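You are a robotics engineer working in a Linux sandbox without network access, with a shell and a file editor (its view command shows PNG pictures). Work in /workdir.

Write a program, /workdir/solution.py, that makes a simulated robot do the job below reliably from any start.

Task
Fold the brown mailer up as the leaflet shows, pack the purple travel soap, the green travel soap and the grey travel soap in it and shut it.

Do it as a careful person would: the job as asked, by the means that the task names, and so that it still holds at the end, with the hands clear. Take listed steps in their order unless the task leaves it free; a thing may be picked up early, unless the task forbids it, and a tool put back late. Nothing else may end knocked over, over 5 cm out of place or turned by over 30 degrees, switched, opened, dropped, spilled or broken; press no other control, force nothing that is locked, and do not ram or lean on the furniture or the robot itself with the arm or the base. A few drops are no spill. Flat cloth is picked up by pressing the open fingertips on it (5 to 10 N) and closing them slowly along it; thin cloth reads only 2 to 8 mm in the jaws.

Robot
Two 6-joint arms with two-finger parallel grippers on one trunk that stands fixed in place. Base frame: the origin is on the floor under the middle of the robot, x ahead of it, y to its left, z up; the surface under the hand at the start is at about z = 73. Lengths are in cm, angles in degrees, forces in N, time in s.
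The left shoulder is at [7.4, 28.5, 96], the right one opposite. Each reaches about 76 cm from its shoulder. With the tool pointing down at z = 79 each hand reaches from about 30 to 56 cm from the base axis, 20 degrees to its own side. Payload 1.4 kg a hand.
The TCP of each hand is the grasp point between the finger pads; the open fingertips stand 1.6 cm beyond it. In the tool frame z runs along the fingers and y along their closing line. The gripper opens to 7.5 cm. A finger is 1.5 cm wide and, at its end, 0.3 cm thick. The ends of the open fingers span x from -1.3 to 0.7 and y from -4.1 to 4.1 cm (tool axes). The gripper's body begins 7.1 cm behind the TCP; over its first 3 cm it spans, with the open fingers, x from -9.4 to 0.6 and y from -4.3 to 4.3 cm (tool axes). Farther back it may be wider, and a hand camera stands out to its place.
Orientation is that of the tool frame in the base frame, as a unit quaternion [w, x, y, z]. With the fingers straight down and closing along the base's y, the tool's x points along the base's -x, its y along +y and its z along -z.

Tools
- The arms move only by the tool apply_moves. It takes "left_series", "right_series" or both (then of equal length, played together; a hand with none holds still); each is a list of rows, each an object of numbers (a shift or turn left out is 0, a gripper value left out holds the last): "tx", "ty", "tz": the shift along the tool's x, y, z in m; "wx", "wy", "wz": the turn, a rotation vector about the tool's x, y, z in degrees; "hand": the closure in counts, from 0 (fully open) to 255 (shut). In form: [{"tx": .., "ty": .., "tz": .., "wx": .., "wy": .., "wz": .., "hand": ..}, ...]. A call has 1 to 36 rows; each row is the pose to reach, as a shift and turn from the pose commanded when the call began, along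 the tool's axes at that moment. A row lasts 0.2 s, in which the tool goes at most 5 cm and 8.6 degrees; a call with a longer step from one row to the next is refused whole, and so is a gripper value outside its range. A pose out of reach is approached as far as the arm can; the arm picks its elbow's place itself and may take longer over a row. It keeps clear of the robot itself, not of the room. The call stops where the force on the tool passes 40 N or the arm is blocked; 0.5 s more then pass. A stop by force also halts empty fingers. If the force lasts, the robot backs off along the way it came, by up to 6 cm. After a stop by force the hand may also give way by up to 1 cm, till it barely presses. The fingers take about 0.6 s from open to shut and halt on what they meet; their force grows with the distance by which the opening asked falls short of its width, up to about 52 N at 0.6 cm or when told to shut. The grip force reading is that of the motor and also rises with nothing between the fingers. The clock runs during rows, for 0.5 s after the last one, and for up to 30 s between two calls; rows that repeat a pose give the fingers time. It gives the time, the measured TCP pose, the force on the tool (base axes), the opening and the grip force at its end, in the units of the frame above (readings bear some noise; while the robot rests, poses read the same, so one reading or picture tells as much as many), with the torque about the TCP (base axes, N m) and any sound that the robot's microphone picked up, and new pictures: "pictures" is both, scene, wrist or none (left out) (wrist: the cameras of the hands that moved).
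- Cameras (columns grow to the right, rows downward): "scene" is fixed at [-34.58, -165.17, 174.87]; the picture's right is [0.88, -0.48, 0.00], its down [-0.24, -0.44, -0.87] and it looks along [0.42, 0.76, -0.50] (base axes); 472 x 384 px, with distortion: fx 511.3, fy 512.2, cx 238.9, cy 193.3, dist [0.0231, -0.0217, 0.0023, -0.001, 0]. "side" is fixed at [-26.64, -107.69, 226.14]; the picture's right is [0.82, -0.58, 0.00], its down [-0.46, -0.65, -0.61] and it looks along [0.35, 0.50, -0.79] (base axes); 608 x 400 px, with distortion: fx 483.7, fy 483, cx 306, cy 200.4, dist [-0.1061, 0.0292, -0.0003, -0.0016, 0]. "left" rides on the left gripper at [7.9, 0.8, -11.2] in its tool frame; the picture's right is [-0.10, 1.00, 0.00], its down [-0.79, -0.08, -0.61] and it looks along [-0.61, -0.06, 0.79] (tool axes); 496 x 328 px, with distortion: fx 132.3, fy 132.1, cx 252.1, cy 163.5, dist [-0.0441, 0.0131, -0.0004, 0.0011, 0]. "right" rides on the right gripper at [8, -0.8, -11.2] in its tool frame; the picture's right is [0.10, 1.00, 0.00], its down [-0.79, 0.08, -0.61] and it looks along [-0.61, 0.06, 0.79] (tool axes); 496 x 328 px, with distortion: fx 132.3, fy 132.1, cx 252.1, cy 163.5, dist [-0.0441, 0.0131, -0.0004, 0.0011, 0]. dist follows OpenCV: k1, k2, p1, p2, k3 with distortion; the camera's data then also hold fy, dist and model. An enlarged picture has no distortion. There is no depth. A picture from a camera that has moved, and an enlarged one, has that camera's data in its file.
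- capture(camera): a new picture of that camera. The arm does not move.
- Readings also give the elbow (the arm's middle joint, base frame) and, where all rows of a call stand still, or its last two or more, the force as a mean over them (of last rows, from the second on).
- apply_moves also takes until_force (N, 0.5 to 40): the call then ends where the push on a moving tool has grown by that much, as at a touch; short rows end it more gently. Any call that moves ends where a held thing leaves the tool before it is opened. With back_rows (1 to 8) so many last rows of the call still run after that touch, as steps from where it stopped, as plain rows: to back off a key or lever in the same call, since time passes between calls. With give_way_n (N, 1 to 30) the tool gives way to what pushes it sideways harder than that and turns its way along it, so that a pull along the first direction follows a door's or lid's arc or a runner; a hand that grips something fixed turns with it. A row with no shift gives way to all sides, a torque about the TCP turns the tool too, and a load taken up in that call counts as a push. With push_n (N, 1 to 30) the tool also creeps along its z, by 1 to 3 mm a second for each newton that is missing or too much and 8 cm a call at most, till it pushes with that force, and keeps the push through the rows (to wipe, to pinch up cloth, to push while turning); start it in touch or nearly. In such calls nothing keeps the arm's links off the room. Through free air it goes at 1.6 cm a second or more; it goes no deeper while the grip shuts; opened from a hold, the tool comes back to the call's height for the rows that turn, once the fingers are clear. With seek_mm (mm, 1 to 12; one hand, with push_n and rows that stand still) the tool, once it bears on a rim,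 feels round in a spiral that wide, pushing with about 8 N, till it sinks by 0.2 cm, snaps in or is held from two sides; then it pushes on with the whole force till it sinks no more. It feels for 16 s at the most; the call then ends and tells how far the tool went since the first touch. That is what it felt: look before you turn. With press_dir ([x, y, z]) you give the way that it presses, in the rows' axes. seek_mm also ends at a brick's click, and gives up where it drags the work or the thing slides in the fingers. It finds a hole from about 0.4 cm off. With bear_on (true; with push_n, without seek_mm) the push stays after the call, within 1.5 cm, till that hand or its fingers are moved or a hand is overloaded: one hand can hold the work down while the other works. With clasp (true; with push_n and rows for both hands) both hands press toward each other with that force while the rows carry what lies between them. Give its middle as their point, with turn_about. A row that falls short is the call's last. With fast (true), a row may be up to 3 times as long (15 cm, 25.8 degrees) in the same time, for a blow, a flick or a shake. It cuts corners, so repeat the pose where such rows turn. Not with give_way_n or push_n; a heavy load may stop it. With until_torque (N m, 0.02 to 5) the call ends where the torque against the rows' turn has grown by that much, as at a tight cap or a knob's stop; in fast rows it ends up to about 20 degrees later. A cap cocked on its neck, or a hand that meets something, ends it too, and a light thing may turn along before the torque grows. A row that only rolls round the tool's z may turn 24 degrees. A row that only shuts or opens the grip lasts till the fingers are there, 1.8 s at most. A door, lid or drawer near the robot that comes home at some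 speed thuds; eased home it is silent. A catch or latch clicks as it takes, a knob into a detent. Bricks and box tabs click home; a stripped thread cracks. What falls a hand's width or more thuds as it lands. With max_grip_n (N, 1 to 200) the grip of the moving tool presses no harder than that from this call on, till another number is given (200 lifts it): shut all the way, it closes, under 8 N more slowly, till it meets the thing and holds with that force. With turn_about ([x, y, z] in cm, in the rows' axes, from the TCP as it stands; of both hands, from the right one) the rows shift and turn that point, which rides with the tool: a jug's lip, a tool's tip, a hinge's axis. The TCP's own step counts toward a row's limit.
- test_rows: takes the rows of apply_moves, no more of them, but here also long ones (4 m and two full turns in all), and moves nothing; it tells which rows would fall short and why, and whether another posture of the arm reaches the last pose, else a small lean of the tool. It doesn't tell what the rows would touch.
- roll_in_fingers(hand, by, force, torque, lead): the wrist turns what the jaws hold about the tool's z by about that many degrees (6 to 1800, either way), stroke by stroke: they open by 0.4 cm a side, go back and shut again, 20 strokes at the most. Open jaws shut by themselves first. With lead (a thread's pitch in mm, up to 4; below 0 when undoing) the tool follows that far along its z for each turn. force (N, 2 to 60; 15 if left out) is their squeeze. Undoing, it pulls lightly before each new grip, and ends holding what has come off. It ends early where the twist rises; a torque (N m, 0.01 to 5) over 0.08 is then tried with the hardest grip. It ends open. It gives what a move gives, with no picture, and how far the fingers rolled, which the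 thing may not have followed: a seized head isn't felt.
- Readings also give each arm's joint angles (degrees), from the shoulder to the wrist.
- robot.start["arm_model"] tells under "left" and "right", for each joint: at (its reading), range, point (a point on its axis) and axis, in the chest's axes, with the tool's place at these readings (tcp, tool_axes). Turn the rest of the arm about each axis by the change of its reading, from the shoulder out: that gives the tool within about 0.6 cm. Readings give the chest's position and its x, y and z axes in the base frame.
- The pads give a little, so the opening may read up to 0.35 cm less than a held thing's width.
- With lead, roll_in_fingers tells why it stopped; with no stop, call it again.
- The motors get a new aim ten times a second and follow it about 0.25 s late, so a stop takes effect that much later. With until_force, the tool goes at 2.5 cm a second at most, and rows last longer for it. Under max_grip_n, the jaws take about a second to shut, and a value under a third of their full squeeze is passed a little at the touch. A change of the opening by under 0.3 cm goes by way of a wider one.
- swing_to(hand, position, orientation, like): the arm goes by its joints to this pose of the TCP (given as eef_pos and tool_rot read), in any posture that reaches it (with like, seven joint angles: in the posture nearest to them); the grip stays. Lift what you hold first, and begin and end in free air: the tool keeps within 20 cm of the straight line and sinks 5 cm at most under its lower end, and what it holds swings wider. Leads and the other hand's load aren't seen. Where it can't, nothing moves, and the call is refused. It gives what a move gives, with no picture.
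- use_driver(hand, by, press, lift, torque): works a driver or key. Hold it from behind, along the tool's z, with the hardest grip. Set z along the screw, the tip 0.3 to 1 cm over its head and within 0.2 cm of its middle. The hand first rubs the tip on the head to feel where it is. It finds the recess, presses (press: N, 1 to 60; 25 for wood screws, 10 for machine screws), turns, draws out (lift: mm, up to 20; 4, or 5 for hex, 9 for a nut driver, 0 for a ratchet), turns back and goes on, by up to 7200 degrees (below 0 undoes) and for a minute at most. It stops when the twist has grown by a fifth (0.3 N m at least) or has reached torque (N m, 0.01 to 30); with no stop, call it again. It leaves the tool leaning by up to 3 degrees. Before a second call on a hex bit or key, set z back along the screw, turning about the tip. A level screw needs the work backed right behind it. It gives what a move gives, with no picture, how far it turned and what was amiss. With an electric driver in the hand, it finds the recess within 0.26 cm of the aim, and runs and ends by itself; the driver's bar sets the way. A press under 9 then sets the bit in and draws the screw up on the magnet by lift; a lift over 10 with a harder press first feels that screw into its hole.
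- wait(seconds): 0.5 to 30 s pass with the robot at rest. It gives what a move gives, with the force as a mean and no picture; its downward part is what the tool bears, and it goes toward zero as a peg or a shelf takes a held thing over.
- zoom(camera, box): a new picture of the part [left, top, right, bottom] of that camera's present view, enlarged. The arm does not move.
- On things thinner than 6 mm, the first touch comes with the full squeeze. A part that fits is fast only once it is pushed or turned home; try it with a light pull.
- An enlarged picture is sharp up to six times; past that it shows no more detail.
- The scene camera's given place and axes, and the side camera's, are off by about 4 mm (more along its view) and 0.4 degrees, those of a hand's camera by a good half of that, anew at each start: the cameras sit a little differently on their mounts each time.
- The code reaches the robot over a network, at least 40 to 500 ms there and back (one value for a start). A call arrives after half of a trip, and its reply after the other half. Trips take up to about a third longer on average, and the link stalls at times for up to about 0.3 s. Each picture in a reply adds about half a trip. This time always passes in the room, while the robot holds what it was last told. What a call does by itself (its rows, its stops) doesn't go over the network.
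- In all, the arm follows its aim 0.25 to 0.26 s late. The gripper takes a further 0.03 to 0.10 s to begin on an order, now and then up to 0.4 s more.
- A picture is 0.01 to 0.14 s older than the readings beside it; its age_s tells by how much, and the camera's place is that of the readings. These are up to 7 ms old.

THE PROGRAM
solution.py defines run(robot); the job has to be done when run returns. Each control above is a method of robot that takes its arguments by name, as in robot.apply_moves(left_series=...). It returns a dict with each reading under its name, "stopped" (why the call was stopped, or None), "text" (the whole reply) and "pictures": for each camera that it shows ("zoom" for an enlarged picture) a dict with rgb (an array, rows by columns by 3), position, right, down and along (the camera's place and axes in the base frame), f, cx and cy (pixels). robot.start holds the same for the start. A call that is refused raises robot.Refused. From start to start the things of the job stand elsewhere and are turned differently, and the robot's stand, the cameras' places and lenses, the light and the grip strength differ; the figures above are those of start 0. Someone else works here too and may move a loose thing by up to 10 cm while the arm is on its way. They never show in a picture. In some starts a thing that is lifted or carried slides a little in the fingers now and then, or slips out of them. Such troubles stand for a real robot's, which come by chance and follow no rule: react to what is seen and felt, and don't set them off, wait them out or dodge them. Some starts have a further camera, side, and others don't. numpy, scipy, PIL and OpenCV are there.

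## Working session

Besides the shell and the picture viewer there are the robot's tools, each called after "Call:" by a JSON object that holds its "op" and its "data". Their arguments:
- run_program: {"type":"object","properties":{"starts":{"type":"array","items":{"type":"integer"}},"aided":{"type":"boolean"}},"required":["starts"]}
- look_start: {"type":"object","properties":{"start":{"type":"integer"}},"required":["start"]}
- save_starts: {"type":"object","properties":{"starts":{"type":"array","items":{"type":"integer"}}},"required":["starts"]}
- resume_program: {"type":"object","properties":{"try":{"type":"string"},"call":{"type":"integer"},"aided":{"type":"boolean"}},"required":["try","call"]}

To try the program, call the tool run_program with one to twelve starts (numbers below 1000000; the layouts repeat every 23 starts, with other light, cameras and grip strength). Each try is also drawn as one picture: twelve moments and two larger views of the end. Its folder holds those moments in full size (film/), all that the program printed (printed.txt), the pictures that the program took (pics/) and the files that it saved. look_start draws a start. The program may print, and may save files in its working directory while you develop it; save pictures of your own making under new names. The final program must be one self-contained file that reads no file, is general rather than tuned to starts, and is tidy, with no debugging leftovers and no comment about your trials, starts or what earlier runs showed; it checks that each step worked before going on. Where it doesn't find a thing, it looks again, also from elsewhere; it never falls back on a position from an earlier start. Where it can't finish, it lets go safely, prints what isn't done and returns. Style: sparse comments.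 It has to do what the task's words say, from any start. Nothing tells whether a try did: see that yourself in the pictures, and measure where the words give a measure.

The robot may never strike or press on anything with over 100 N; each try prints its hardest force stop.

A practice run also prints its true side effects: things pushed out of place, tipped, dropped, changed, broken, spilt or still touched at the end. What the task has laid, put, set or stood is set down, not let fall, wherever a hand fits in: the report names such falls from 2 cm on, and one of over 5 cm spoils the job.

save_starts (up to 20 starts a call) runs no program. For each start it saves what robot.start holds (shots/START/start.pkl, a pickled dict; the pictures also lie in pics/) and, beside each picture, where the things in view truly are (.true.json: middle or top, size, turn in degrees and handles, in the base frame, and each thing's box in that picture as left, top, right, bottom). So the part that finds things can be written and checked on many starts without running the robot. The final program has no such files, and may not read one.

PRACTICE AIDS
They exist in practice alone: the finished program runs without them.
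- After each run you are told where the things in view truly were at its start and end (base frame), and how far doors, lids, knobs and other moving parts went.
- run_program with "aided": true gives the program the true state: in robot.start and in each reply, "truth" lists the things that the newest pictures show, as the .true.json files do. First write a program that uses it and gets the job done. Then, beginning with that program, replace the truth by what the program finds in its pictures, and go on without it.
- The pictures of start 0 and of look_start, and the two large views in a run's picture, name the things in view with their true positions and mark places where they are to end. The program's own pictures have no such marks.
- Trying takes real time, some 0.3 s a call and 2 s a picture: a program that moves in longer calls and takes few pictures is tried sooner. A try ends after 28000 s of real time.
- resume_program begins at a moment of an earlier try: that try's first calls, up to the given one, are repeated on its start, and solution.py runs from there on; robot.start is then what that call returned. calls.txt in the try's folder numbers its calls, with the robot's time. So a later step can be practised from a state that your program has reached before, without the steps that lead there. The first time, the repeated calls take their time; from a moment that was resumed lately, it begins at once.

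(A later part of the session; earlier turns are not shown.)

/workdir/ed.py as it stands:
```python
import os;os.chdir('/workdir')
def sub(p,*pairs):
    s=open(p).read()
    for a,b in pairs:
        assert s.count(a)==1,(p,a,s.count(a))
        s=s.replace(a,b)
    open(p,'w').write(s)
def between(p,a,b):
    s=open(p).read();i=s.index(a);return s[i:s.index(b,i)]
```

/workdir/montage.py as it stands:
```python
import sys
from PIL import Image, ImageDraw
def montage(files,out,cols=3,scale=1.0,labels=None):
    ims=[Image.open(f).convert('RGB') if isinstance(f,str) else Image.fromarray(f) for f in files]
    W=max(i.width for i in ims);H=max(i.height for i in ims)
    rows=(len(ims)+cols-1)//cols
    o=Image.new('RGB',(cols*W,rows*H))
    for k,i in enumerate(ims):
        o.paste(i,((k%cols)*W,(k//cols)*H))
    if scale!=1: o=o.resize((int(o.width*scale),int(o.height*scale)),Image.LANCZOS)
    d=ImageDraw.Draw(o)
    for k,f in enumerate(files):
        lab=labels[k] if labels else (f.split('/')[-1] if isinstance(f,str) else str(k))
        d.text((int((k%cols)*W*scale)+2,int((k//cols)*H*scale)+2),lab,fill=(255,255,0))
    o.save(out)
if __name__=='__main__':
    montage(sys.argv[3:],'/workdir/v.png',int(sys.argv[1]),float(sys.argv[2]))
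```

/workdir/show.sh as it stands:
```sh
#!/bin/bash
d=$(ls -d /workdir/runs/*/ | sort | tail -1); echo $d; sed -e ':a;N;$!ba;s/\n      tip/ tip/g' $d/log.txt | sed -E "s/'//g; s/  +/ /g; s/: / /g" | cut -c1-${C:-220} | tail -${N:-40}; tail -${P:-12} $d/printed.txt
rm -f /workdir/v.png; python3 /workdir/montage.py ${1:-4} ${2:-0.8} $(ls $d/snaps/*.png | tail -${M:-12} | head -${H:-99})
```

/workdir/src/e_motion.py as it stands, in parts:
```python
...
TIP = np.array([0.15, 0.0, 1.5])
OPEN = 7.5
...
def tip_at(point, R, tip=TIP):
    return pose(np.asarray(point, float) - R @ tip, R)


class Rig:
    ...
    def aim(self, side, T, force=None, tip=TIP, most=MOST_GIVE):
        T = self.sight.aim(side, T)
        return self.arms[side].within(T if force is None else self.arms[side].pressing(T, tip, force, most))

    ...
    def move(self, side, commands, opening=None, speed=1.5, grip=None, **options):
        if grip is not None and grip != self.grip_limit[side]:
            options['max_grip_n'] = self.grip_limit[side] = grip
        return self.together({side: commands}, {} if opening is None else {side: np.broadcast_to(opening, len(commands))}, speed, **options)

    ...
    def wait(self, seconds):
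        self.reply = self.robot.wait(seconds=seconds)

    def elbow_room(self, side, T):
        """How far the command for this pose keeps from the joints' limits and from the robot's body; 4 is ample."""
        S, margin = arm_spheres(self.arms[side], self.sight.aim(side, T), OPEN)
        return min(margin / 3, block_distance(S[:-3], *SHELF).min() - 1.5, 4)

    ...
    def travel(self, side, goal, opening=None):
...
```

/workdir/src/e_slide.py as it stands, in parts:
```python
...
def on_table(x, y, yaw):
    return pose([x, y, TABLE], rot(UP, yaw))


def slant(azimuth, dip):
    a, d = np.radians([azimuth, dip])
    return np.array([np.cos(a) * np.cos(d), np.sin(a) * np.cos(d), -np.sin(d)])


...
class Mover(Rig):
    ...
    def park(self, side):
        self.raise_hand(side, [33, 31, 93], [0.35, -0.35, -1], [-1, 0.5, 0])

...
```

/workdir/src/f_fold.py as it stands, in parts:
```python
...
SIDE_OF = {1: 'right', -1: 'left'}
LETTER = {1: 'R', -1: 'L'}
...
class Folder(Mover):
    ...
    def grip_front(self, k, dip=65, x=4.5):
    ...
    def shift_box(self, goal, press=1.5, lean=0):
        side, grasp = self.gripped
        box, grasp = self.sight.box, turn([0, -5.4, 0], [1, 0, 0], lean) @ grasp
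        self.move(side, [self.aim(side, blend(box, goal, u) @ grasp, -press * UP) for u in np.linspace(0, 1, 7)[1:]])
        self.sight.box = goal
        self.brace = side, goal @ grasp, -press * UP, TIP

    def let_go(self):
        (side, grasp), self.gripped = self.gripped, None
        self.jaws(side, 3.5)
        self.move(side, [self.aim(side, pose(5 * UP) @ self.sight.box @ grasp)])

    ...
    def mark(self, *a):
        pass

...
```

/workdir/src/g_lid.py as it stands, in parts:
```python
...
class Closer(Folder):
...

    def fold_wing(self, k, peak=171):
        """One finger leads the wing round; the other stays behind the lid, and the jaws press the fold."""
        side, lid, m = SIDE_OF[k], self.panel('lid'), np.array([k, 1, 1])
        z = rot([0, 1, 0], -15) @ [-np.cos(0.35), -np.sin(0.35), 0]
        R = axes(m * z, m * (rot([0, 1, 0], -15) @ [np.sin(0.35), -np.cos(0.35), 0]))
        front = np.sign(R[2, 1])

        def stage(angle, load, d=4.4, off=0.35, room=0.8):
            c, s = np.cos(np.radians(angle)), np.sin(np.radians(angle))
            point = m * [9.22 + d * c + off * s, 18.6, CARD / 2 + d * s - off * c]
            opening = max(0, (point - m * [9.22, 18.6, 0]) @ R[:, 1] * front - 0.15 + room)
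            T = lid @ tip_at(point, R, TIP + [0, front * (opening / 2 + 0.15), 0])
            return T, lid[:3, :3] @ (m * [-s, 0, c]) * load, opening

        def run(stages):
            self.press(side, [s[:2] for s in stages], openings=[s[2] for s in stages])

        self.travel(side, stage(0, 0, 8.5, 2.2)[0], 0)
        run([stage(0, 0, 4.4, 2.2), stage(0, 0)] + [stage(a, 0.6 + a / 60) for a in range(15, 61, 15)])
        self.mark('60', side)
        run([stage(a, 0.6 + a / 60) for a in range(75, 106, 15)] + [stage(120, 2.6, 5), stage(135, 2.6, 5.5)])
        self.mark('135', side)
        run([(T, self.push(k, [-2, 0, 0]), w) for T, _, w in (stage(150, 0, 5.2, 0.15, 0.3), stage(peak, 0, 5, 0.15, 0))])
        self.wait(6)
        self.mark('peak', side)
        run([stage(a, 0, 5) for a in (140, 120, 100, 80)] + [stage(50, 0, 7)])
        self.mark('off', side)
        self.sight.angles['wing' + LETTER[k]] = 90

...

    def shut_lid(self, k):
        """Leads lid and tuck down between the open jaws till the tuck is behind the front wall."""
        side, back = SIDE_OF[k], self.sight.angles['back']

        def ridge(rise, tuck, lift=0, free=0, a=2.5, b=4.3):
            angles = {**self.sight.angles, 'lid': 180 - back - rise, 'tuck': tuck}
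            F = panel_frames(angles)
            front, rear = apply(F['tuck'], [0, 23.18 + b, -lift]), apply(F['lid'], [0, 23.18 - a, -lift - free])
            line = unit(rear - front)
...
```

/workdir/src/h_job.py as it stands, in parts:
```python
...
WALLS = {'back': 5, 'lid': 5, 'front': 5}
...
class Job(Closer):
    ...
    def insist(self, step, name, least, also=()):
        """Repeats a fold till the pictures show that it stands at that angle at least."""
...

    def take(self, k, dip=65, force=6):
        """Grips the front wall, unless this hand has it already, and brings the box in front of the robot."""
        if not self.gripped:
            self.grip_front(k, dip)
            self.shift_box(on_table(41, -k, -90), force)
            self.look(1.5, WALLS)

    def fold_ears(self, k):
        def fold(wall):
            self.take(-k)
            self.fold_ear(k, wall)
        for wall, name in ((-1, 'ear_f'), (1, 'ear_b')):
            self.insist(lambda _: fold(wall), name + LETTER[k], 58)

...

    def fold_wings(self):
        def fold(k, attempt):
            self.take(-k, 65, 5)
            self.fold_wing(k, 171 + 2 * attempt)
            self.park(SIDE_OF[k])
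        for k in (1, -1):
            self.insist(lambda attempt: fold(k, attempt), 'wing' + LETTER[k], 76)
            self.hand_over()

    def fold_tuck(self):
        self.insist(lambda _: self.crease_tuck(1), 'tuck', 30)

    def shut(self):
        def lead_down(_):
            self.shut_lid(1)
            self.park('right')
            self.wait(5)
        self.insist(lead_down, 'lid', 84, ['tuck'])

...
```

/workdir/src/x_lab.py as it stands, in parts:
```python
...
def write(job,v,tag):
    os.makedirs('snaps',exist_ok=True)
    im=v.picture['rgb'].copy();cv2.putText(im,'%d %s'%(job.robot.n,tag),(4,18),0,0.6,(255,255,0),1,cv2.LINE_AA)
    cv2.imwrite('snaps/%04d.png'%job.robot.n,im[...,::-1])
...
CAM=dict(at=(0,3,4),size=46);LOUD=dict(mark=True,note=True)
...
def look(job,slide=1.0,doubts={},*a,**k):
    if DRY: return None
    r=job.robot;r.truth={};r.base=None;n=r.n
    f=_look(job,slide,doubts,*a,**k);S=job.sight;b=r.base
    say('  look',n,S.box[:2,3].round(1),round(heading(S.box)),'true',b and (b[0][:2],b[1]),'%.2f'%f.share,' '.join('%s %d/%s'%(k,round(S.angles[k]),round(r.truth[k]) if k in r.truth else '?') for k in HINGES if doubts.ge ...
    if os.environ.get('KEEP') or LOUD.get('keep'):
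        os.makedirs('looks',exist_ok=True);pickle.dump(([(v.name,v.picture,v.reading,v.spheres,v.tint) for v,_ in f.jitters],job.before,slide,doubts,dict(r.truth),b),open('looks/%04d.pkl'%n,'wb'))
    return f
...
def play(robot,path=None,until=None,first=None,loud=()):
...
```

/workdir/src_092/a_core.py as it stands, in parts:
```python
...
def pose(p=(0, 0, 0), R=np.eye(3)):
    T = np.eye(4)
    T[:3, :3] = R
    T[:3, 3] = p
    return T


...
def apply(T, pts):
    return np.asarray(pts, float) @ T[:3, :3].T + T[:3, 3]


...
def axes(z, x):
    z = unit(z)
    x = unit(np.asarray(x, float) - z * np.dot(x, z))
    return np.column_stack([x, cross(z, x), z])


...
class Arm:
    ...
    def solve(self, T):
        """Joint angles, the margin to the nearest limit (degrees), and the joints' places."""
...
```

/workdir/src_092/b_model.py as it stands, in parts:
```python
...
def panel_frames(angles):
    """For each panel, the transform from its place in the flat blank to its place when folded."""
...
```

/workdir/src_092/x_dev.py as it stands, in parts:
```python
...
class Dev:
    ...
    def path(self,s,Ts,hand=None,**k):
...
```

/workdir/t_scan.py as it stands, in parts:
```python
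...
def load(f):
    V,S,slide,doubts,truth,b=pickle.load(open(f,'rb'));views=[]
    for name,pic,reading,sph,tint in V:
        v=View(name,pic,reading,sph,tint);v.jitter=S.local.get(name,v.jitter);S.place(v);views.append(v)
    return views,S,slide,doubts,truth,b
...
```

```bash
cd /workdir; d=runs/093_start21/snaps; python3 montage.py 4 0.8 $d/0559.png $d/0581.png $d/0585.png $d/0587.png $d/0589.png $d/0591.png $d/0595.png $d/0600.png; grep -n "" runs/092_start9/log.txt | sed -n '/fold_tuck/,$p' | cut -c1-200 | head -40
```

```text
45:== next fold_tuck 473 t 778.4
46:# 477 around ([40.7, -0.9], -90.0, 0) {'lid': -13, 'wingR': 81, 'wingL': 81, 'topR': 90, 'back': 89, 'ear_bR': 90, 'topL': 90, 'innerR': 89, 'outerR': 90, 'ear_fR': 90}
47:      tip [ 1.84  8.82 21.9 ] F [-0.3  0.7 -0.9] w 7.51
48:# 479 pinched ([40.7, -0.9], -90.0, 0) {'lid': -8, 'wingR': 81, 'wingL': 81, 'topR': 90, 'back': 89, 'ear_bR': 90, 'topL': 90, 'innerR': 89, 'outerR': 90, 'ear_fR': 90}
49:      tip [ 1.9   7.42 21.11] F [ 0.5 -0.5  0. ] w 3.33
50:# 481 peak ([43.8, -0.2], -89.0, 0) {'tuck': 86, 'wingR': 81, 'topR': 90, 'wingL': 81, 'back': 89, 'front': 90, 'innerR': 89, 'outerR': 90, 'ear_bR': 90, 'ear_fR': 90}
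51:      tip [ 1.58  4.45 18.77] F [ 1.4 -1.1  0.2] w 0.26
52:# 485 off ([43.5, -0.5], -90.0, 0) {'tuck': 43, 'wingR': 81, 'lid': -6, 'wingL': 81, 'topR': 90, 'front': 90, 'topL': 90, 'innerR': 89, 'ear_fR': 90, 'outerR': 90, 'back': 89}
53:      tip [ 1.93  1.66 24.99] F [ 1.1 -1.1  1.4] w 4.03
54:  look 485 [43.9 -0.2] -90 true ([43.5, -0.5], -90.0) 0.92 front 89/90 back 91/89 tuck 44/43 topR 80/90 innerR 100/89 topL 80/90
55:== next shut 488 t 796.6
56:# 492 6 ([43.5, -0.5], -90.0, 0) {'tuck': 62, 'lid': 18, 'wingR': 81, 'wingL': 81, 'topR': 90, 'topL': 90, 'back': 91, 'front': 90, 'innerR': 89, 'innerL': 90, 'outerR': 90}
57:      tip [-0.35  0.75 19.28] F [-0.7 -0.5 -2.5] w 7.44
58:# 494 4 ([43.6, -0.4], -90.0, 0) {'tuck': 122, 'lid': 23, 'wingR': 85, 'wingL': 85, 'front': 90, 'topR': 90, 'topL': 90, 'back': 91, 'innerR': 89, 'innerL': 90, 'outerR': 90}
59:      tip [-0.56 -0.2  14.57] F [-0.7 -0.4 -3.2] w 4.44
60:# 496 4 ([43.5, -0.4], -90.0, 2) {'tuck': 144, 'lid': 24, 'wingL': 86, 'wingR': 85, 'front': 90, 'topL': 90, 'topR': 92, 'back': 91, 'innerL': 90, 'innerR': 88, 'outerL': 90}
61:      tip [-0.62 -0.13 14.73] F [-1.2 -3.2 -5.9] w 4.44
62:# 498 2 ([43.5, -0.4], -90.0, 0) {'tuck': 117, 'lid': 62, 'front': 90, 'wingR': 88, 'wingL': 89, 'topR': 95, 'topL': 90, 'back': 91, 'ear_fR': 90, 'ear_fL': 90, 'innerR': 86}
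63:      tip [-0.37 -3.18  9.98] F [ 0.1  0.6 -5. ] w 3.66
64:# 500 1 ([43.5, -0.4], -90.0, 0) {'tuck': 108, 'lid': 61, 'front': 90, 'wingR': 88, 'wingL': 89, 'topR': 95, 'topL': 90, 'back': 91, 'ear_fR': 90, 'ear_fL': 90, 'innerR': 86}
65:      tip [-0.38 -3.76  9.28] F [ 0.7 -0.6 -3.1] w 5.55
66:# 502 5 ([43.3, -0.6], -90.0, 0) {'front': 89, 'tuck': 88, 'lid': 92, 'ear_fR': 90, 'wingR': 88, 'ear_fL': 90, 'innerR': 86, 'topR': 95, 'back': 91, 'wingL': 89, 'outerR': 90}
67:      tip [ 0.09 -5.63  4.88] F [-0.6  1.8 -6.3] w 7.51
68:# 504 1 ([43.3, -0.6], -90.0, 0) {'front': 89, 'tuck': 88, 'lid': 92, 'ear_fR': 90, 'wingR': 88, 'ear_fL': 90, 'innerR': 86, 'topR': 95, 'back': 91, 'wingL': 89, 'outerR': 90}
69:      tip [ 0.19 -5.65  4.77] F [  0.1   0.5 -10.3] w 7.51
70:# 507 1 ([43.3, -0.6], -90.0, 0) {'front': 89, 'tuck': 88, 'lid': 92, 'ear_fR': 90, 'wingR': 88, 'ear_fL': 90, 'innerR': 86, 'topR': 95, 'back': 91, 'wingL': 89, 'outerR': 90}
71:      tip [ 0.1  -5.37  5.07] F [ 0.   0.1 -0.4] w 7.51
72:  look 510 [43.6 -0.2] -90 true ([43.3, -0.6], -90.0) 0.94 front 88/? back 90/? lid 105/? topR 80/95 innerR 100/86 wingR 82/88 topL 79/90 innerL 100/90 wingL 84/89
```

View /workdir/v.png

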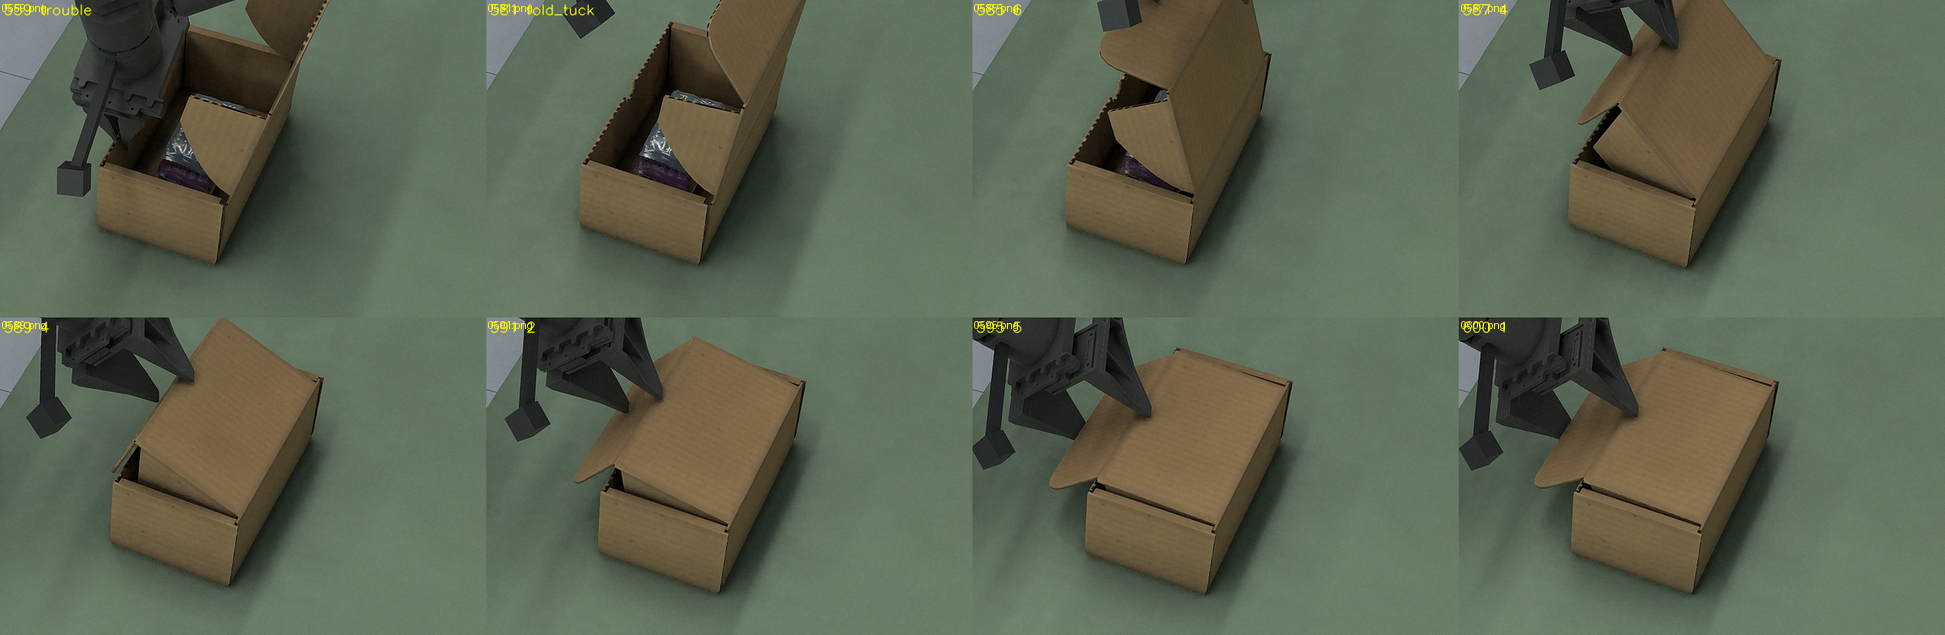

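```bash
cd /workdir; cat > t_ridge.py <<'E'
import sys,pickle;sys.path.insert(0,'src')
from x_lab import *
n,j=pickle.load(open('runs/093_start21/shut.pkl','rb'));j.__class__=Job
print(j.arms['right'].range.T, j.arms['right'].base)
for bx,by in ((39,0),(43,0),(40,-4)):
  j.sight.box=on_table(bx,by,-90)
  for s in (0.5,0.9,1.3):
    print('box',bx,by,'slant',s)
    for r,t in ((97,45),(88,70),(85,100),(82,135),(60,135),(40,130),(28,115)):
        F=panel_frames({**j.sight.angles,'back':90,'lid':90-r,'tuck':t});front=apply(F['tuck'],[0,28.18,0])
        out=[]
        for dip in (45,60,75,90,105):
            R=axes(slant(90,dip)-[s,0,0],[1,0,0]);up=np.sign(R[1,1])
            T=j.sight.box@tip_at(front,R,TIP-[0,up*2.5,0])
            q,m,_=j.arms['right'].solve(j.sight.aim('right',T));out.append('%d:%3d/%.0f'%(dip,m,j.elbow_room('right',T)))
        print('  ',r,t,*out)
E
python3 t_ridge.py
```

```text
[[-148.  -88.    2.  -88.    2. -118.]
 [ 173.  118.  175.   88.  178.  118.]] [  5.984  -30.0012  95.99  ]
box 39 0 slant 0.5
   97 45 45: 59/4 60: 46/4 75: 25/4 90:  6/2 105:-11/-4
   88 70 45: 55/4 60: 59/4 75: 39/4 90: 20/4 105:  3/1
   85 100 45: 50/4 60: 64/4 75: 47/4 90: 28/4 105:  9/3
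   82 135 45: 49/4 60: 63/4 75: 48/4 90: 28/4 105:  9/3
   60 135 45: 44/4 60: 56/4 75: 58/4 90: 38/4 105: 19/4
   40 130 45: 40/4 60: 51/4 75: 65/4 90: 46/4 105: 27/4
   28 115 45: 37/4 60: 47/4 75: 60/4 90: 53/4 105: 33/4
box 39 0 slant 0.9
   97 45 45: 54/4 60: 60/4 75: 40/4 90: 21/4 105:  4/1
   88 70 45: 45/4 60: 58/4 75: 55/4 90: 37/4 105: 19/4
   85 100 45: 40/4 60: 53/4 75: 60/4 90: 44/4 105: 26/4
   82 135 45: 40/4 60: 52/4 75: 59/4 90: 45/4 105: 26/4
   60 135 45: 34/4 60: 45/4 75: 59/4 90: 52/4 105: 36/4
   40 130 45: 30/4 60: 41/4 75: 53/4 90: 52/4 105: 44/4
   28 115 45: 27/4 60: 37/4 75: 48/4 90: 53/4 105: 44/4
box 39 0 slant 1.3
   97 45 45: 50/4 60: 54/4 75: 47/4 90: 32/4 105: 16/4
   88 70 45: 40/4 60: 52/4 75: 49/4 90: 41/4 105: 32/4
   85 100 45: 36/4 60: 47/4 75: 49/4 90: 42/4 105: 35/4
   82 135 45: 36/4 60: 47/4 75: 49/4 90: 41/4 105: 34/4
   60 135 45: 30/4 60: 40/4 75: 50/4 90: 42/4 105: 35/4
   40 130 45: 27/4 60: 36/4 75: 47/4 90: 43/4 105: 35/4
   28 115 45: 24/4 60: 32/4 75: 42/4 90: 43/4 105: 35/4
box 43 0 slant 0.5
   97 45 45: 56/4 60: 35/4 75: 14/4 90: -5/-2 105:-24/-8
   88 70 45: 58/4 60: 49/4 75: 28/4 90:  8/3 105: -9/-3
   85 100 45: 57/4 60: 56/4 75: 36/4 90: 15/4 105: -6/-2
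   82 135 45: 56/4 60: 58/4 75: 37/4 90: 16/4 105: -3/-1
   60 135 45: 50/4 60: 63/4 75: 46/4 90: 25/4 105:  5/2
   40 130 45: 46/4 60: 59/4 75: 54/4 90: 33/4 105: 13/4
   28 115 45: 43/4 60: 54/4 75: 60/4 90: 40/4 105: 20/4
box 43 0 slant 0.9
   97 45 45: 53/4 60: 49/4 75: 28/4 90:  8/3 105: -9/-3
   88 70 45: 52/4 60: 59/4 75: 43/4 90: 24/4 105:  5/2
   85 100 45: 48/4 60: 60/4 75: 51/4 90: 31/4 105: 12/4
   82 135 45: 47/4 60: 59/4 75: 51/4 90: 31/4 105: 11/4
   60 135 45: 42/4 60: 54/4 75: 59/4 90: 41/4 105: 21/4
   40 130 45: 37/4 60: 49/4 75: 59/4 90: 49/4 105: 29/4
   28 115 45: 34/4 60: 45/4 75: 57/4 90: 51/4 105: 36/4
box 43 0 slant 1.3
   97 45 45: 52/4 60: 52/4 75: 37/4 90: 18/4 105:  1/1
   88 70 45: 48/4 60: 54/4 75: 47/4 90: 34/4 105: 17/4
   85 100 45: 44/4 60: 54/4 75: 47/4 90: 40/4 105: 24/4
   82 135 45: 44/4 60: 53/4 75: 47/4 90: 40/4 105: 22/4
   60 135 45: 38/4 60: 49/4 75: 48/4 90: 41/4 105: 32/4
   40 130 45: 34/4 60: 44/4 75: 48/4 90: 41/4 105: 34/4
   28 115 45: 31/4 60: 40/4 75: 49/4 90: 42/4 105: 35/4
box 40 -4 slant 0.5
   97 45 45: 55/4 60: 51/4 75: 29/4 90:  9/3 105:-14/-5
   88 70 45: 50/4 60: 61/4 75: 44/4 90: 24/4 105:  3/1
   85 100 45: 45/4 60: 59/4 75: 52/4 90: 32/4 105: 12/4
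   82 135 45: 44/4 60: 58/4 75: 54/4 90: 32/4 105: 12/4
   60 135 45: 38/4 60: 51/4 75: 63/4 90: 42/4 105: 22/4
   40 130 45: 34/4 60: 46/4 75: 60/4 90: 51/4 105: 30/4
   28 115 45: 30/4 60: 42/4 75: 55/4 90: 58/4 105: 37/4
box 40 -4 slant 0.9
   97 45 45: 51/4 60: 55/4 75: 43/4 90: 22/4 105:  4/2
   88 70 45: 42/4 60: 55/4 75: 56/4 90: 38/4 105: 20/4
   85 100 45: 36/4 60: 50/4 75: 56/4 90: 46/4 105: 27/4
   82 135 45: 36/4 60: 49/4 75: 56/4 90: 46/4 105: 26/4
   60 135 45: 30/4 60: 42/4 75: 56/4 90: 49/4 105: 37/4
   40 130 45: 26/4 60: 37/4 75: 50/4 90: 50/4 105: 43/4
   28 115 45: 22/4 60: 33/4 75: 45/4 90: 50/4 105: 43/4
box 40 -4 slant 1.3
   97 45 45: 48/4 60: 49/4 75: 43/4 90: 32/4 105: 14/4
   88 70 45: 38/4 60: 50/4 75: 45/4 90: 39/4 105: 30/4
   85 100 45: 33/4 60: 45/4 75: 45/4 90: 39/4 105: 33/4
   82 135 45: 33/4 60: 45/4 75: 45/4 90: 39/4 105: 33/4
   60 135 45: 27/4 60: 38/4 75: 45/4 90: 39/4 105: 33/4
   40 130 45: 23/4 60: 33/4 75: 45/4 90: 39/4 105: 33/4
   28 115 45: 20/4 60: 29/4 75: 40/4 90: 40/4 105: 34/4
```

```bash
cd /workdir; cat > /tmp/e.py <<'E'
import sys;sys.path.insert(0,'/workdir')
from ed import *
s=open('src/g_lid.py').read()
s=s[:s.index('    def shut_lid')]+'''    def ridge(self, k, rise, tuck, dip, free=0.0, lift=0.0):
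        """The jaws astride the fold between lid and tuck: the hand's pose and opening, and the tuck's normal."""
        F = panel_frames({**self.sight.angles, 'lid': 180 - self.sight.angles['back'] - rise, 'tuck': tuck})
        R = axes(slant(90, dip) - [0.7 * k, 0, 0], [k, 0, 0])
        rear = np.sign(R[1, 1])
        front, crease, normal = apply(F['tuck'], [0, 28.0, -lift]), apply(F['lid'], [0, 23.18, 0]), F['lid'][:3, 2]
        across = max((crease - front) @ normal / (rear * R[:, 1] @ normal), rear * (crease - front) @ R[:, 1])
        opening = min(OPEN, across + free)
        return self.sight.box @ tip_at(front, R, TIP - [0, rear * opening / 2, 0]), opening, self.sight.box[:3, :3] @ F['tuck'][:3, 2]

    def shut_lid(self, k):
        """Squeezes the tuck in toward the upright lid, and leads both down till the tuck is behind the front wall."""
        side = SIDE_OF[k]

        def run(*stages):
            poses = [(*self.ridge(k, *stage), load) for *stage, load in stages]
            self.move(side, [self.aim(side, T, normal * load) for T, _, normal, load in poses], [p[1] for p in poses], 1.0, 200)
            self.mark(str(stages[-1]), side)

        rise, tuck = 180 - self.sight.angles['back'] - self.sight.angles['lid'], self.sight.angles['tuck']
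        self.travel(side, self.ridge(k, rise, tuck, 65, 9, 2)[0], OPEN)
        run((rise, tuck, 65, 9, 0), (92, max(tuck, 60), 72, 9, 2), (87, max(tuck, 80), 80, 9, 3), (85, 100, 86, 1, 4))
        run((85, 120, 92, 0, 3), (84, 138, 95, 0, 1.5))
        run(*[(r, 138, r + 14, 0, 0) for r in (75, 65, 55, 45)])
        run((40, 134, 58, 0, 0), (35, 126, 56, 0, 0), (30, 118, 55, 0, 0))
        self.sight.angles['back'] = 91

        def seat(rise, opening, force):
            F = panel_frames({**self.sight.angles, 'lid': 89 - rise})
            R = axes(slant(90, 48) - [0.7 * k, 0, 0], [k, 0, 0])
            T = tip_at(apply(F['lid'], [0, 19.8, 0]), R, TIP + [0, np.sign(R[1, 1]) * opening / 2, 0])
            return self.aim(side, self.sight.box @ T, -force * UP)

        self.move(side, [seat(30, 5, 1.5), seat(26, 6.5, 2)], [5, 6.5], 0.8)
        self.mark('open', side)
        self.move(side, [seat(r, OPEN, 5) for r in (22, 15, 8, 0)] + [seat(0, OPEN, 10)], OPEN, 1.0)
        self.mark('down', side)
        self.wait(3)
        self.move(side, [seat(0, OPEN, 0), pose(6 * UP) @ seat(0, OPEN, 0)])
        self.sight.angles.update(lid=90, tuck=90)
'''
open('src/g_lid.py','w').write(s)
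sub('src/g_lid.py',("peak=171):","peak=171, dwell=0):"),("        self.wait(6)\n        self.mark('peak', side)\n","        if dwell:\n            self.wait(dwell)\n"),
 ("        self.mark('60', side)\n",""),("        self.mark('135', side)\n",""))
sub('src/h_job.py',(between('src/h_job.py','    def take','    def fold_ears'),'''    def take(self, k, dip=65, force=6, x=41):
        """Grips the front wall, unless this hand has it already, and brings the box in front of the robot."""
        if not self.gripped:
            self.grip_front(k, dip)
            self.shift_box(on_table(x, -k, -90), force)
            self.look(1.5, WALLS)

'''),(between('src/h_job.py','    def fold_wings','    def fold_tuck'),'''    def fold_wings(self):
        def fold(k, attempt):
            self.take(-k, 65, 5, 40 + k)
            self.fold_wing(k, 171, 3 * attempt)
            self.park(SIDE_OF[k])
            self.let_go()
            self.park(SIDE_OF[-k])
        for k in (1, -1):
            self.insist(lambda attempt: fold(k, attempt), 'wing' + LETTER[k], 78)

'''))
E
python3 /tmp/e.py; cat > solution.py <<'E'
import sys
sys.path.insert(0,'/workdir/src')
from x_lab import *
def run(robot):
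    LOUD.update(keep=True,stop=True)
    CAM.update(at=(0,1,9),size=40)
    play(robot,'093_start21/fold_wings',loud=['fold_wings','fold_tuck','shut'])
E
```

```text
(no output)
```

Call:
{"op": "resume_program", "data": {"try": "093_start21", "call": 474, "aided": true}}

```text
start 21: the program ran to its end; ended at 1136 s after 116 calls; force stops 0; side effects: parcel lid is still touched; picture: runs/094_start21/film.png
truly, at the start (base frame, cm): brown mailer middle [51.0, -18.3, 73.1], turned 60.0 degrees; travel soap middle [30.8, 16.0, 73.9], turned 2.0 degrees; brown mailer inside top [50.7, -18.1, 73.3], turned 60.0 degrees; travel soap middle [43.7, 22.2, 73.9], turned 20.0 degrees; travel soap middle [32.6, -41.5, 73.9], turned 131.0 degrees; brown mailer right lid wing middle [41.4, 0.8, 73.1], turned to 0.0 degrees (shut 90.0, open 0.0); brown mailer tuck flap middle [28.0, -5.3, 73.1], turned to -0.0 degrees (shut 90.0, open 0.0); brown mailer left lid wing middle [29.6, -19.9, 73.1], turned to 0.0 degrees (shut 90.0, open 0.0); brown mailer left back ear middle [37.2, -24.7, 73.1], turned to 0.0 degrees (shut 90.0, open 0.0); brown mailer lid middle [35.4, -9.5, 73.1], turned to -0.0 degrees (shut 90.0, open 0.0); brown mailer right back ear middle [49.4, -3.2, 73.1], turned to 0.0 degrees (shut 90.0, open 0.0); brown mailer left outer wall middle [44.1, -30.5, 73.1], turned to -0.0 degrees (shut 90.0, open 0.0); brown mailer left wall top middle [42.2, -34.0, 73.1], turned to 0.0 degrees (shut 90.0, open 0.0); brown mailer back wall middle [43.2, -13.9, 73.1], turned to -0.0 degrees (shut 90.0, open 0.0); brown mailer left inner wall middle [40.2, -37.4, 73.1], turned to 0.0 degrees (shut 90.0, open 0.0); brown mailer left front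 ear middle [52.7, -33.5, 73.1], turned to -0.0 degrees (shut 90.0, open 0.0)
truly, at the end (base frame, cm): brown mailer middle [41.8, 0.7, 73.1], turned -84.0 degrees; travel soap middle [41.7, 0.3, 76.0], turned -86.0 degrees; brown mailer inside top [42.2, 0.8, 73.3], turned -84.0 degrees; travel soap middle [41.6, 0.3, 74.2], turned -84.0 degrees; travel soap middle [42.0, 0.8, 77.8], turned -83.0 degrees; brown mailer lid middle [41.8, 0.7, 80.9], turned to 84.1 degrees (shut 90.0, open 0.0); brown mailer tuck flap middle [34.9, -0.1, 78.5], turned to 62.8 degrees (shut 90.0, open 0.0); brown mailer front wall middle [36.5, 0.1, 76.8], turned to 91.0 degrees (shut 90.0, open 0.0); brown mailer right wall top middle [42.9, -9.2, 80.5], turned to 90.1 degrees (shut 90.0, open 0.0); brown mailer right lid wing middle [42.7, -8.5, 78.2], turned to 89.1 degrees (shut 90.0, open 0.0); brown mailer back wall middle [47.1, 1.3, 76.8], turned to 91.1 degrees (shut 90.0, open 0.0); brown mailer left wall top middle [40.7, 10.7, 80.4], turned to 90.9 degrees (shut 90.0, open 0.0); brown mailer right inner wall middle [42.9, -8.9, 76.9], turned to 89.3 degrees (shut 90.0, open 0.0); brown mailer left lid wing middle [40.6, 9.9, 78.2], turned to 89.1 degrees (shut 90.0, open 0.0); brown mailer right front ear middle [40.0, -9.6, 76.6], turned to 89.5 degrees (shut 90.0, open 0.0); brown mailer right outer wall middle [43.0, -9.6, 76.8], turned to 89.6 degrees (shut 90.0, open 0.0)
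truly, parts that move: brown mailer right lid wing turns from 90 (shut) to 0 (open) degrees: 0 at the start, -0.2 to 167.5 on the way, 89.1 at the end; brown mailer tuck flap turns from 90 (shut) to 0 (open) degrees: -0 at the start, -6 to 145.4 on the way, 62.8 at the end; brown mailer left lid wing turns from 90 (shut) to 0 (open) degrees: 0 at the start, 0 to 171.2 on the way, 89.1 at the end; brown mailer left back ear turns from 90 (shut) to 0 (open) degrees: 0 at the start, -10.9 to 151.7 on the way, 89.5 at the end; brown mailer lid turns from 90 (shut) to 0 (open) degrees: -0 at the start, -20.3 to 85.3 on the way, 84.1 at the end; brown mailer right back ear turns from 90 (shut) to 0 (open) degrees: 0 at the start, -10.9 to 144.1 on the way, 89.5 at the end; brown mailer left outer wall turns from 90 (shut) to 0 (open) degrees: -0 at the start, -0.1 to 90.3 on the way, 89.6 at the end; brown mailer left wall top turns from 90 (shut) to 0 (open) degrees: 0 at the start, 0 to 92.4 on the way, 90.9 at the end
```

```bash
cd /workdir; C=170 N=50 M=12 ./show.sh 4 0.8
```

```text
/workdir/runs/094_start21/
== next fold_wings 474 t 912.5
 look 480 [41.2 0.2] -91 true ([41.6, 0.0], -92.0) 0.82 front 88/89 back 87/85
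# 490 off ([41.7, 0.5], -90.0, 0) {ear_fL 90, front 89, innerL 88, wingR 86, topL 91, outerL 90, ear_bL 90, topR 90, ear_bR 90, back 86, outerR 90} tip [14.55 4.14 13.56]
 look 494 [41.5 0.6] -90 true ([41.7, 0.5], -90.0) 0.89 front 88/? back 88/? wingR 87/86
 look 503 [39.8 -0.7] -89 true ([40.3, -0.7], -90.0) 0.84 front 88/89 back 87/86
# 513 off ([40.2, -1.1], -91.0, 0) {front 89, ear_fR 90, wingL 88, topR 90, innerR 89, outerR 90, topL 91, ear_bR 90, ear_bL 90, back 88, outerL 90} tip [-14.54 4.31 13.5
 look 517 [40. -1.] -91 true ([40.2, -1.1], -91.0) 0.87 front 88/? back 89/? wingL 87/88
== next fold_tuck 520 t 995.1
# 524 around ([40.2, -1.1], -91.0, 0) {lid -9, wingR 86, wingL 88, topR 90, back 88, ear_bR 90, topL 91, innerR 89, outerR 90, ear_fR 90} tip [ 1.96 8.13 22.08] F [-0.8 0
# 526 pinched ([40.2, -1.1], -91.0, 0) {lid -5, wingR 86, wingL 88, topR 90, back 88, ear_bR 90, topL 91, innerR 89, outerR 90, ear_fR 90} tip [ 1.98 6.92 21.57] F [-0.1 
# 528 peak ([42.2, -0.5], -92.0, 0) {tuck 96, lid -6, wingR 86, topR 90, wingL 88, back 88, innerR 89, ear_bR 90, outerR 90, front 89, ear_fR 90} tip [ 1.6 4.43 18.18] F 
# 532 off ([42.1, -0.5], -92.0, 0) {tuck 49, wingR 86, lid -6, wingL 88, topR 90, front 89, topL 91, innerR 89, ear_fR 90, outerR 90, back 88} tip [ 1.86 0.92 25.02] F [ 
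 look 532 [41.9 -0.4] -92 true ([42.1, -0.5], -92.0) 0.83 front 88/89 back 89/88 tuck 49/49
== next shut 535 t 1018.4
# 539 (85, 100, 86, 1, 4) ([42.1, -0.5], -92.0, 0) {tuck 97, lid 10, wingR 86, wingL 88, topR 90, back 88, topL 91, front 89, innerR 89, ear_bR 90, outerR 90} tip [ 0.33 
# 541 (84, 138, 95, 0, 1.5) ([42.1, -0.5], -92.0, 0) {tuck 131, lid 2, wingR 86, wingL 88, back 88, topR 90, topL 91, front 89, ear_bR 90, innerR 89, ear_bL 90} tip [-0.2
# 543 (45, 138, 59, 0, 0) ([42.1, -0.5], -92.0, 0) {tuck 145, lid 27, wingR 86, wingL 88, back 90, topR 90, front 89, topL 91, innerR 89, innerL 88, outerR 90} tip [-0.66
# 545 (30, 118, 55, 0, 0) ([42.1, -0.5], -92.0, 0) {tuck 134, lid 34, wingR 88, wingL 88, front 89, back 91, topR 90, topL 91, innerR 89, innerL 88, ear_fR 90} tip [-0.76
# 547 open ([41.5, -0.7], -94.0, 0) {tuck 82, lid 43, front 89, wingR 88, wingL 88, back 91, topR 90, topL 91, innerR 89, ear_fR 90, innerL 88} tip [-0.3 -2.46 9.85] F [ 
# 549 down ([42.0, 0.1], -94.0, 0) {tuck 80, lid 46, front 91, wingR 88, topR 90, wingL 88, back 91, topL 91, innerR 89, ear_fR 90, outerR 90} tip [-0.77 -2.63 8.9 ] F [ 
 look 553 [39.3 -0.8] -86 true ([39.6, -0.9], -86.0) 0.88 front 88/? back 91/? lid 21/? tuck 70/?
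# 559 (85, 100, 86, 1, 4) ([39.6, -0.9], -86.0, 0) {tuck 97, lid 24, wingR 86, wingL 88, topR 90, back 91, topL 91, front 91, innerR 89, ear_bR 90, outerR 90} tip [ 0.82 
# 561 (84, 138, 95, 0, 1.5) ([42.6, -0.4], -84.0, 0) {tuck 110, lid 27, wingR 87, wingL 88, topR 90, back 91, front 91, topL 91, innerR 89, outerR 90, ear_bR 90} tip [-0.
# 563 (45, 138, 59, 0, 0) ([42.7, -0.4], -84.0, 0) {tuck 113, lid 51, front 91, wingR 88, topR 90, wingL 88, topL 91, back 91, innerR 89, ear_fR 90, outerR 90} tip [-0.16
# 565 (30, 118, 55, 0, 0) ([42.6, -0.4], -84.0, 1) {tuck 105, lid 52, front 91, wingR 89, topR 90, wingL 89, topL 91, back 91, ear_fR 90, innerR 89, outerR 90} tip [-0.23
# 567 open ([41.7, -0.5], -84.0, 0) {tuck 91, lid 62, front 91, wingR 89, topR 90, wingL 89, ear_fR 90, innerR 89, topL 91, back 91, outerR 90} tip [ 0.01 -2.78 9.35] F [
# 569 down ([41.5, -0.6], -83.0, 0) {tuck 62, front 91, lid 85, ear_fR 90, wingR 89, topR 90, innerR 89, ear_fL 90, outerR 90, wingL 89, back 91} tip [ 0.51 -4.41 5.53] F
 look 573 [41.2 -0.5] -83 true ([41.5, -0.6], -84.0) 0.90 front 87/? back 90/? lid 54/? tuck 69/?
# 579 (85, 100, 86, 1, 4) ([41.5, -0.6], -84.0, 0) {lid 53, tuck 72, wingR 89, topR 90, back 91, wingL 89, topL 91, front 91, innerR 89, ear_bR 90, outerR 90} tip [ 0.69 
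# 581 (84, 138, 95, 0, 1.5) ([41.5, -0.6], -84.0, 0) {lid 53, tuck 72, back 91, wingR 89, topR 90, wingL 89, topL 91, front 91, ear_bR 90, innerR 89, outerR 90} tip [-0.1
# 583 (45, 138, 59, 0, 0) ([41.5, -0.6], -84.0, 0) {lid 67, tuck 72, front 91, wingR 89, back 91, topR 90, wingL 89, topL 91, innerR 89, outerR 90, ear_fR 90} tip [-0.09 
# 585 (30, 118, 55, 0, 0) ([41.4, -0.6], -84.0, 0) {lid 82, tuck 72, front 91, topR 90, back 91, wingR 89, topL 91, wingL 89, innerR 89, ear_fR 90, outerR 90} tip [-0.29 
# 587 open ([41.4, -0.6], -84.0, 0) {lid 85, tuck 66, front 91, topR 90, back 91, wingR 89, topL 91, wingL 89, innerR 89, ear_fR 90, outerR 90} tip [-0.23 -1.63 11.04] F 
 ! 588 apply_moves stopped in row 12 (right hand) the arm was blocked (hand on something outside); the commanded pose is now the measured one
 ! 589 apply_moves stopped in row 17 (right hand) the arm was blocked (hand on something outside); the commanded pose is now the measured one
TROUBLE shut 589 stopped in row 17 (right hand) the arm was blocked (hand on something outside); the commanded pose is now the measured one [shut, insist, lead_down, shut
# 590 trouble ([41.8, 0.7], -84.0, 0) {lid 84, tuck 63, front 91, topR 90, wingR 89, back 91, topL 91, innerR 89, wingL 89, ear_fR 90, outerR 90}
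GIVEN UP
```

View /workdir/v.png

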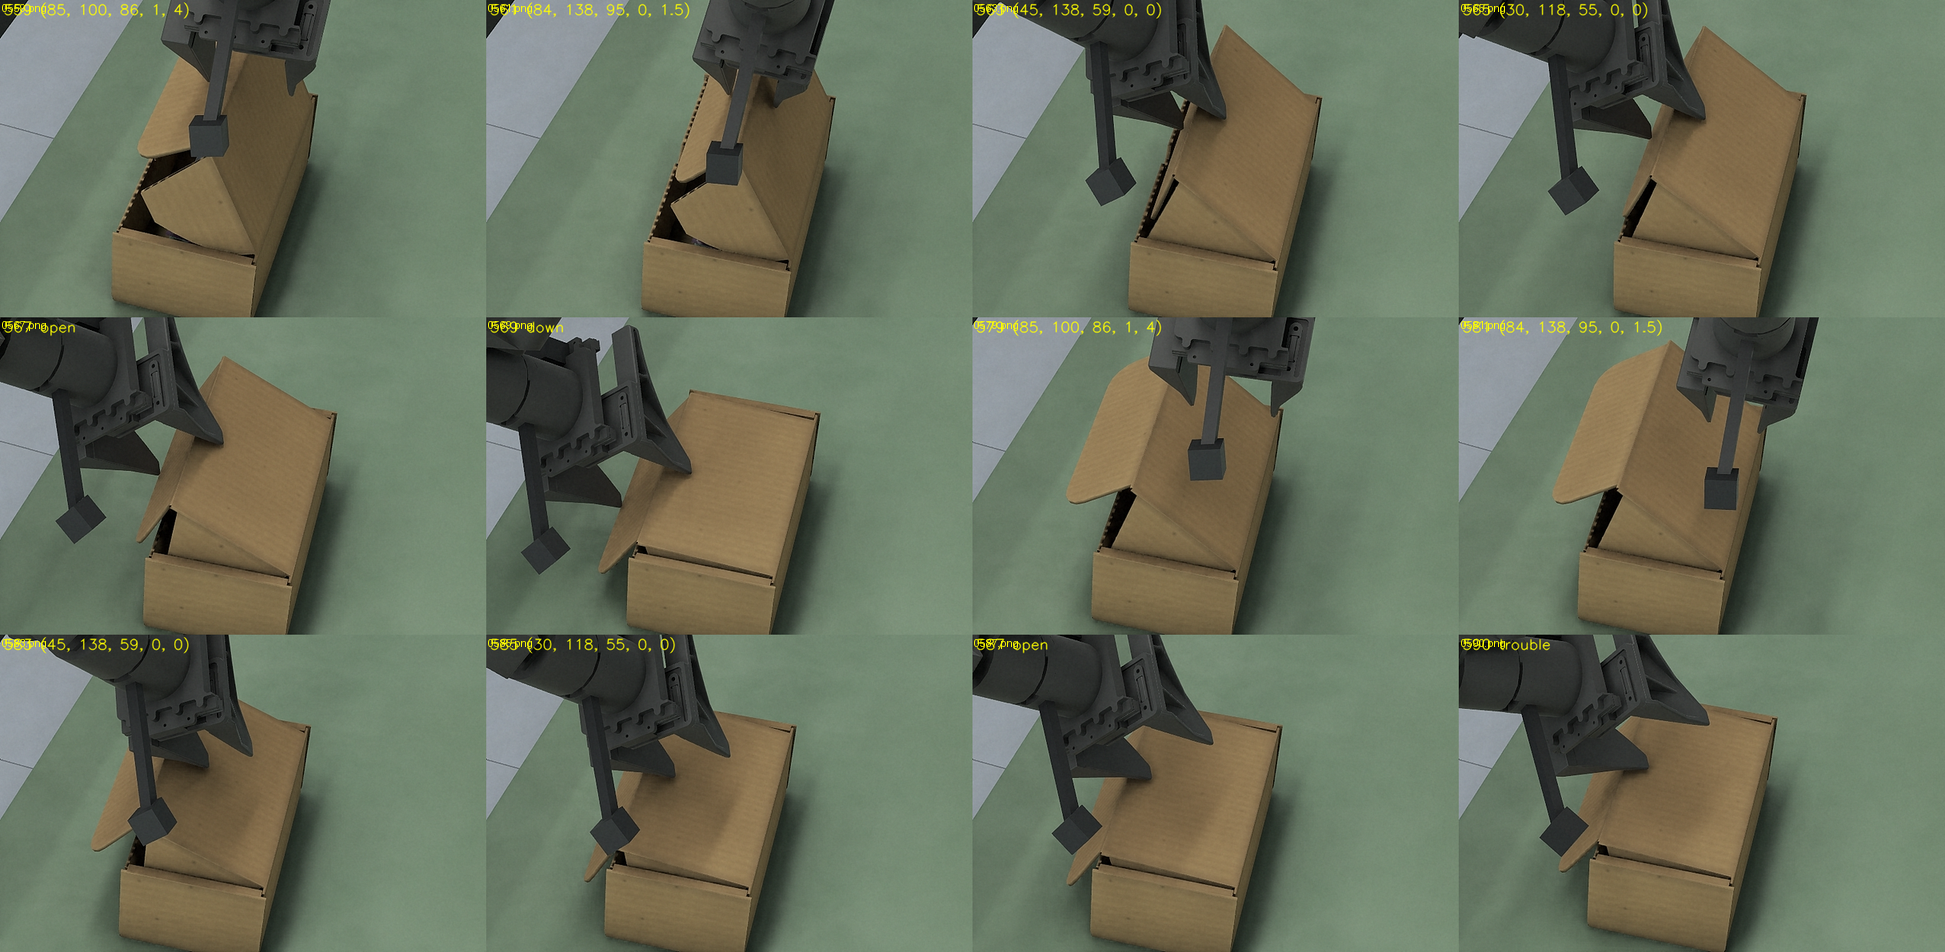

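```bash
cd /workdir; d=runs/094_start21/snaps; python3 montage.py 3 1.0 $d/0539.png $d/0541.png $d/0543.png $d/0545.png $d/0547.png $d/0549.png; grep -A1 -E "^# 5(39|4.) " runs/094_start21/log.txt | grep tip; grep -E "^5(3[6-9]|4.) " runs/094_start21/forces.txt | cut -c1-220
```

```text
      tip [ 0.33  2.82 16.97] F [-0.4  0.6 -3.6] w 5.91
      tip [-0.27  3.86 15.27] F [-0.8  0.8 -3.5] w 2.67
      tip [-0.66  0.98 12.76] F [-1.   0.7 -2.9] w 3.63
      tip [-0.76 -0.64 11.46] F [-2.2  2.4 -4.6] w 4.97
      tip [-0.3  -2.46  9.85] F [ 0.4 -1.6 -2.7] w 6.62
      tip [-0.77 -2.63  8.9 ] F [ -6.1   6.1 -18.9] w 7.36
536 apply_moves 1024.7 ('l', [0.1, 0.1, 0.1], 4.53, 0.0, [-10, -6, 0, 123, 45, 68, -35]) ('r', [-0.8, -0.1, 0.1], 4.05, 0.1, [31, 26, 0, 78, 36, 72, -58])
537 apply_moves 1025.9 ('l', [0.0, 0.7, -0.3], 4.53, 0.1, [-10, -6, 0, 123, 45, 68, -35]) ('r', [-1.4, 0.3, -0.3], 7.5, 0.1, [31, 26, 0, 78, 36, 72, -58])
538 apply_moves 1029.5 ('l', [1.0, -0.3, 0.1], 4.53, 0.0, [-10, -6, 0, 123, 45, 68, -35]) ('r', [-3.8, -1.6, 2.9], 5.91, 0.1, [31, 31, 0, 82, 42, 63, -52])
540 apply_moves 1031.7 ('l', [0.7, -0.6, -0.6], 4.53, 0.0, [-10, -6, 0, 123, 45, 68, -35]) ('r', [-2.1, -2.2, 4.3], 2.67, 3.2, [28, 40, 0, 72, 49, 57, -52])
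542 apply_moves 1034.5 ('l', [0.2, -0.2, -0.4], 4.53, 0.0, [-10, -6, 0, 123, 45, 68, -35]) ('r', [0.3, -0.8, 3.9], 3.63, 2.3, [40, 19, 0, 123, -11, 82, -53])
544 apply_moves 1036.4 ('l', [0.4, 0.3, 0.9], 4.53, 0.1, [-10, -6, 0, 123, 45, 68, -35]) ('r', [0.4, -0.5, 3.8], 4.97, 1.0, [43, 20, 0, 130, -22, 86, -53])
546 apply_moves 1039.3 ('l', [1.4, 0.5, -0.2], 4.53, 0.0, [-10, -6, 0, 123, 45, 68, -35]) ('r', [0.2, -0.4, 2.5], 6.62, 6.4, [48, 22, 0, 139, -36, 93, -55])
548 apply_moves 1043.0 ('l', [0.6, 0.4, 0.2], 4.53, 0.1, [-10, -6, 0, 123, 45, 68, -35]) ('r', [-5.4, -6.5, 22.5], 7.36, 0.1, [49, 27, 0, 141, -48, 96, -54])
```

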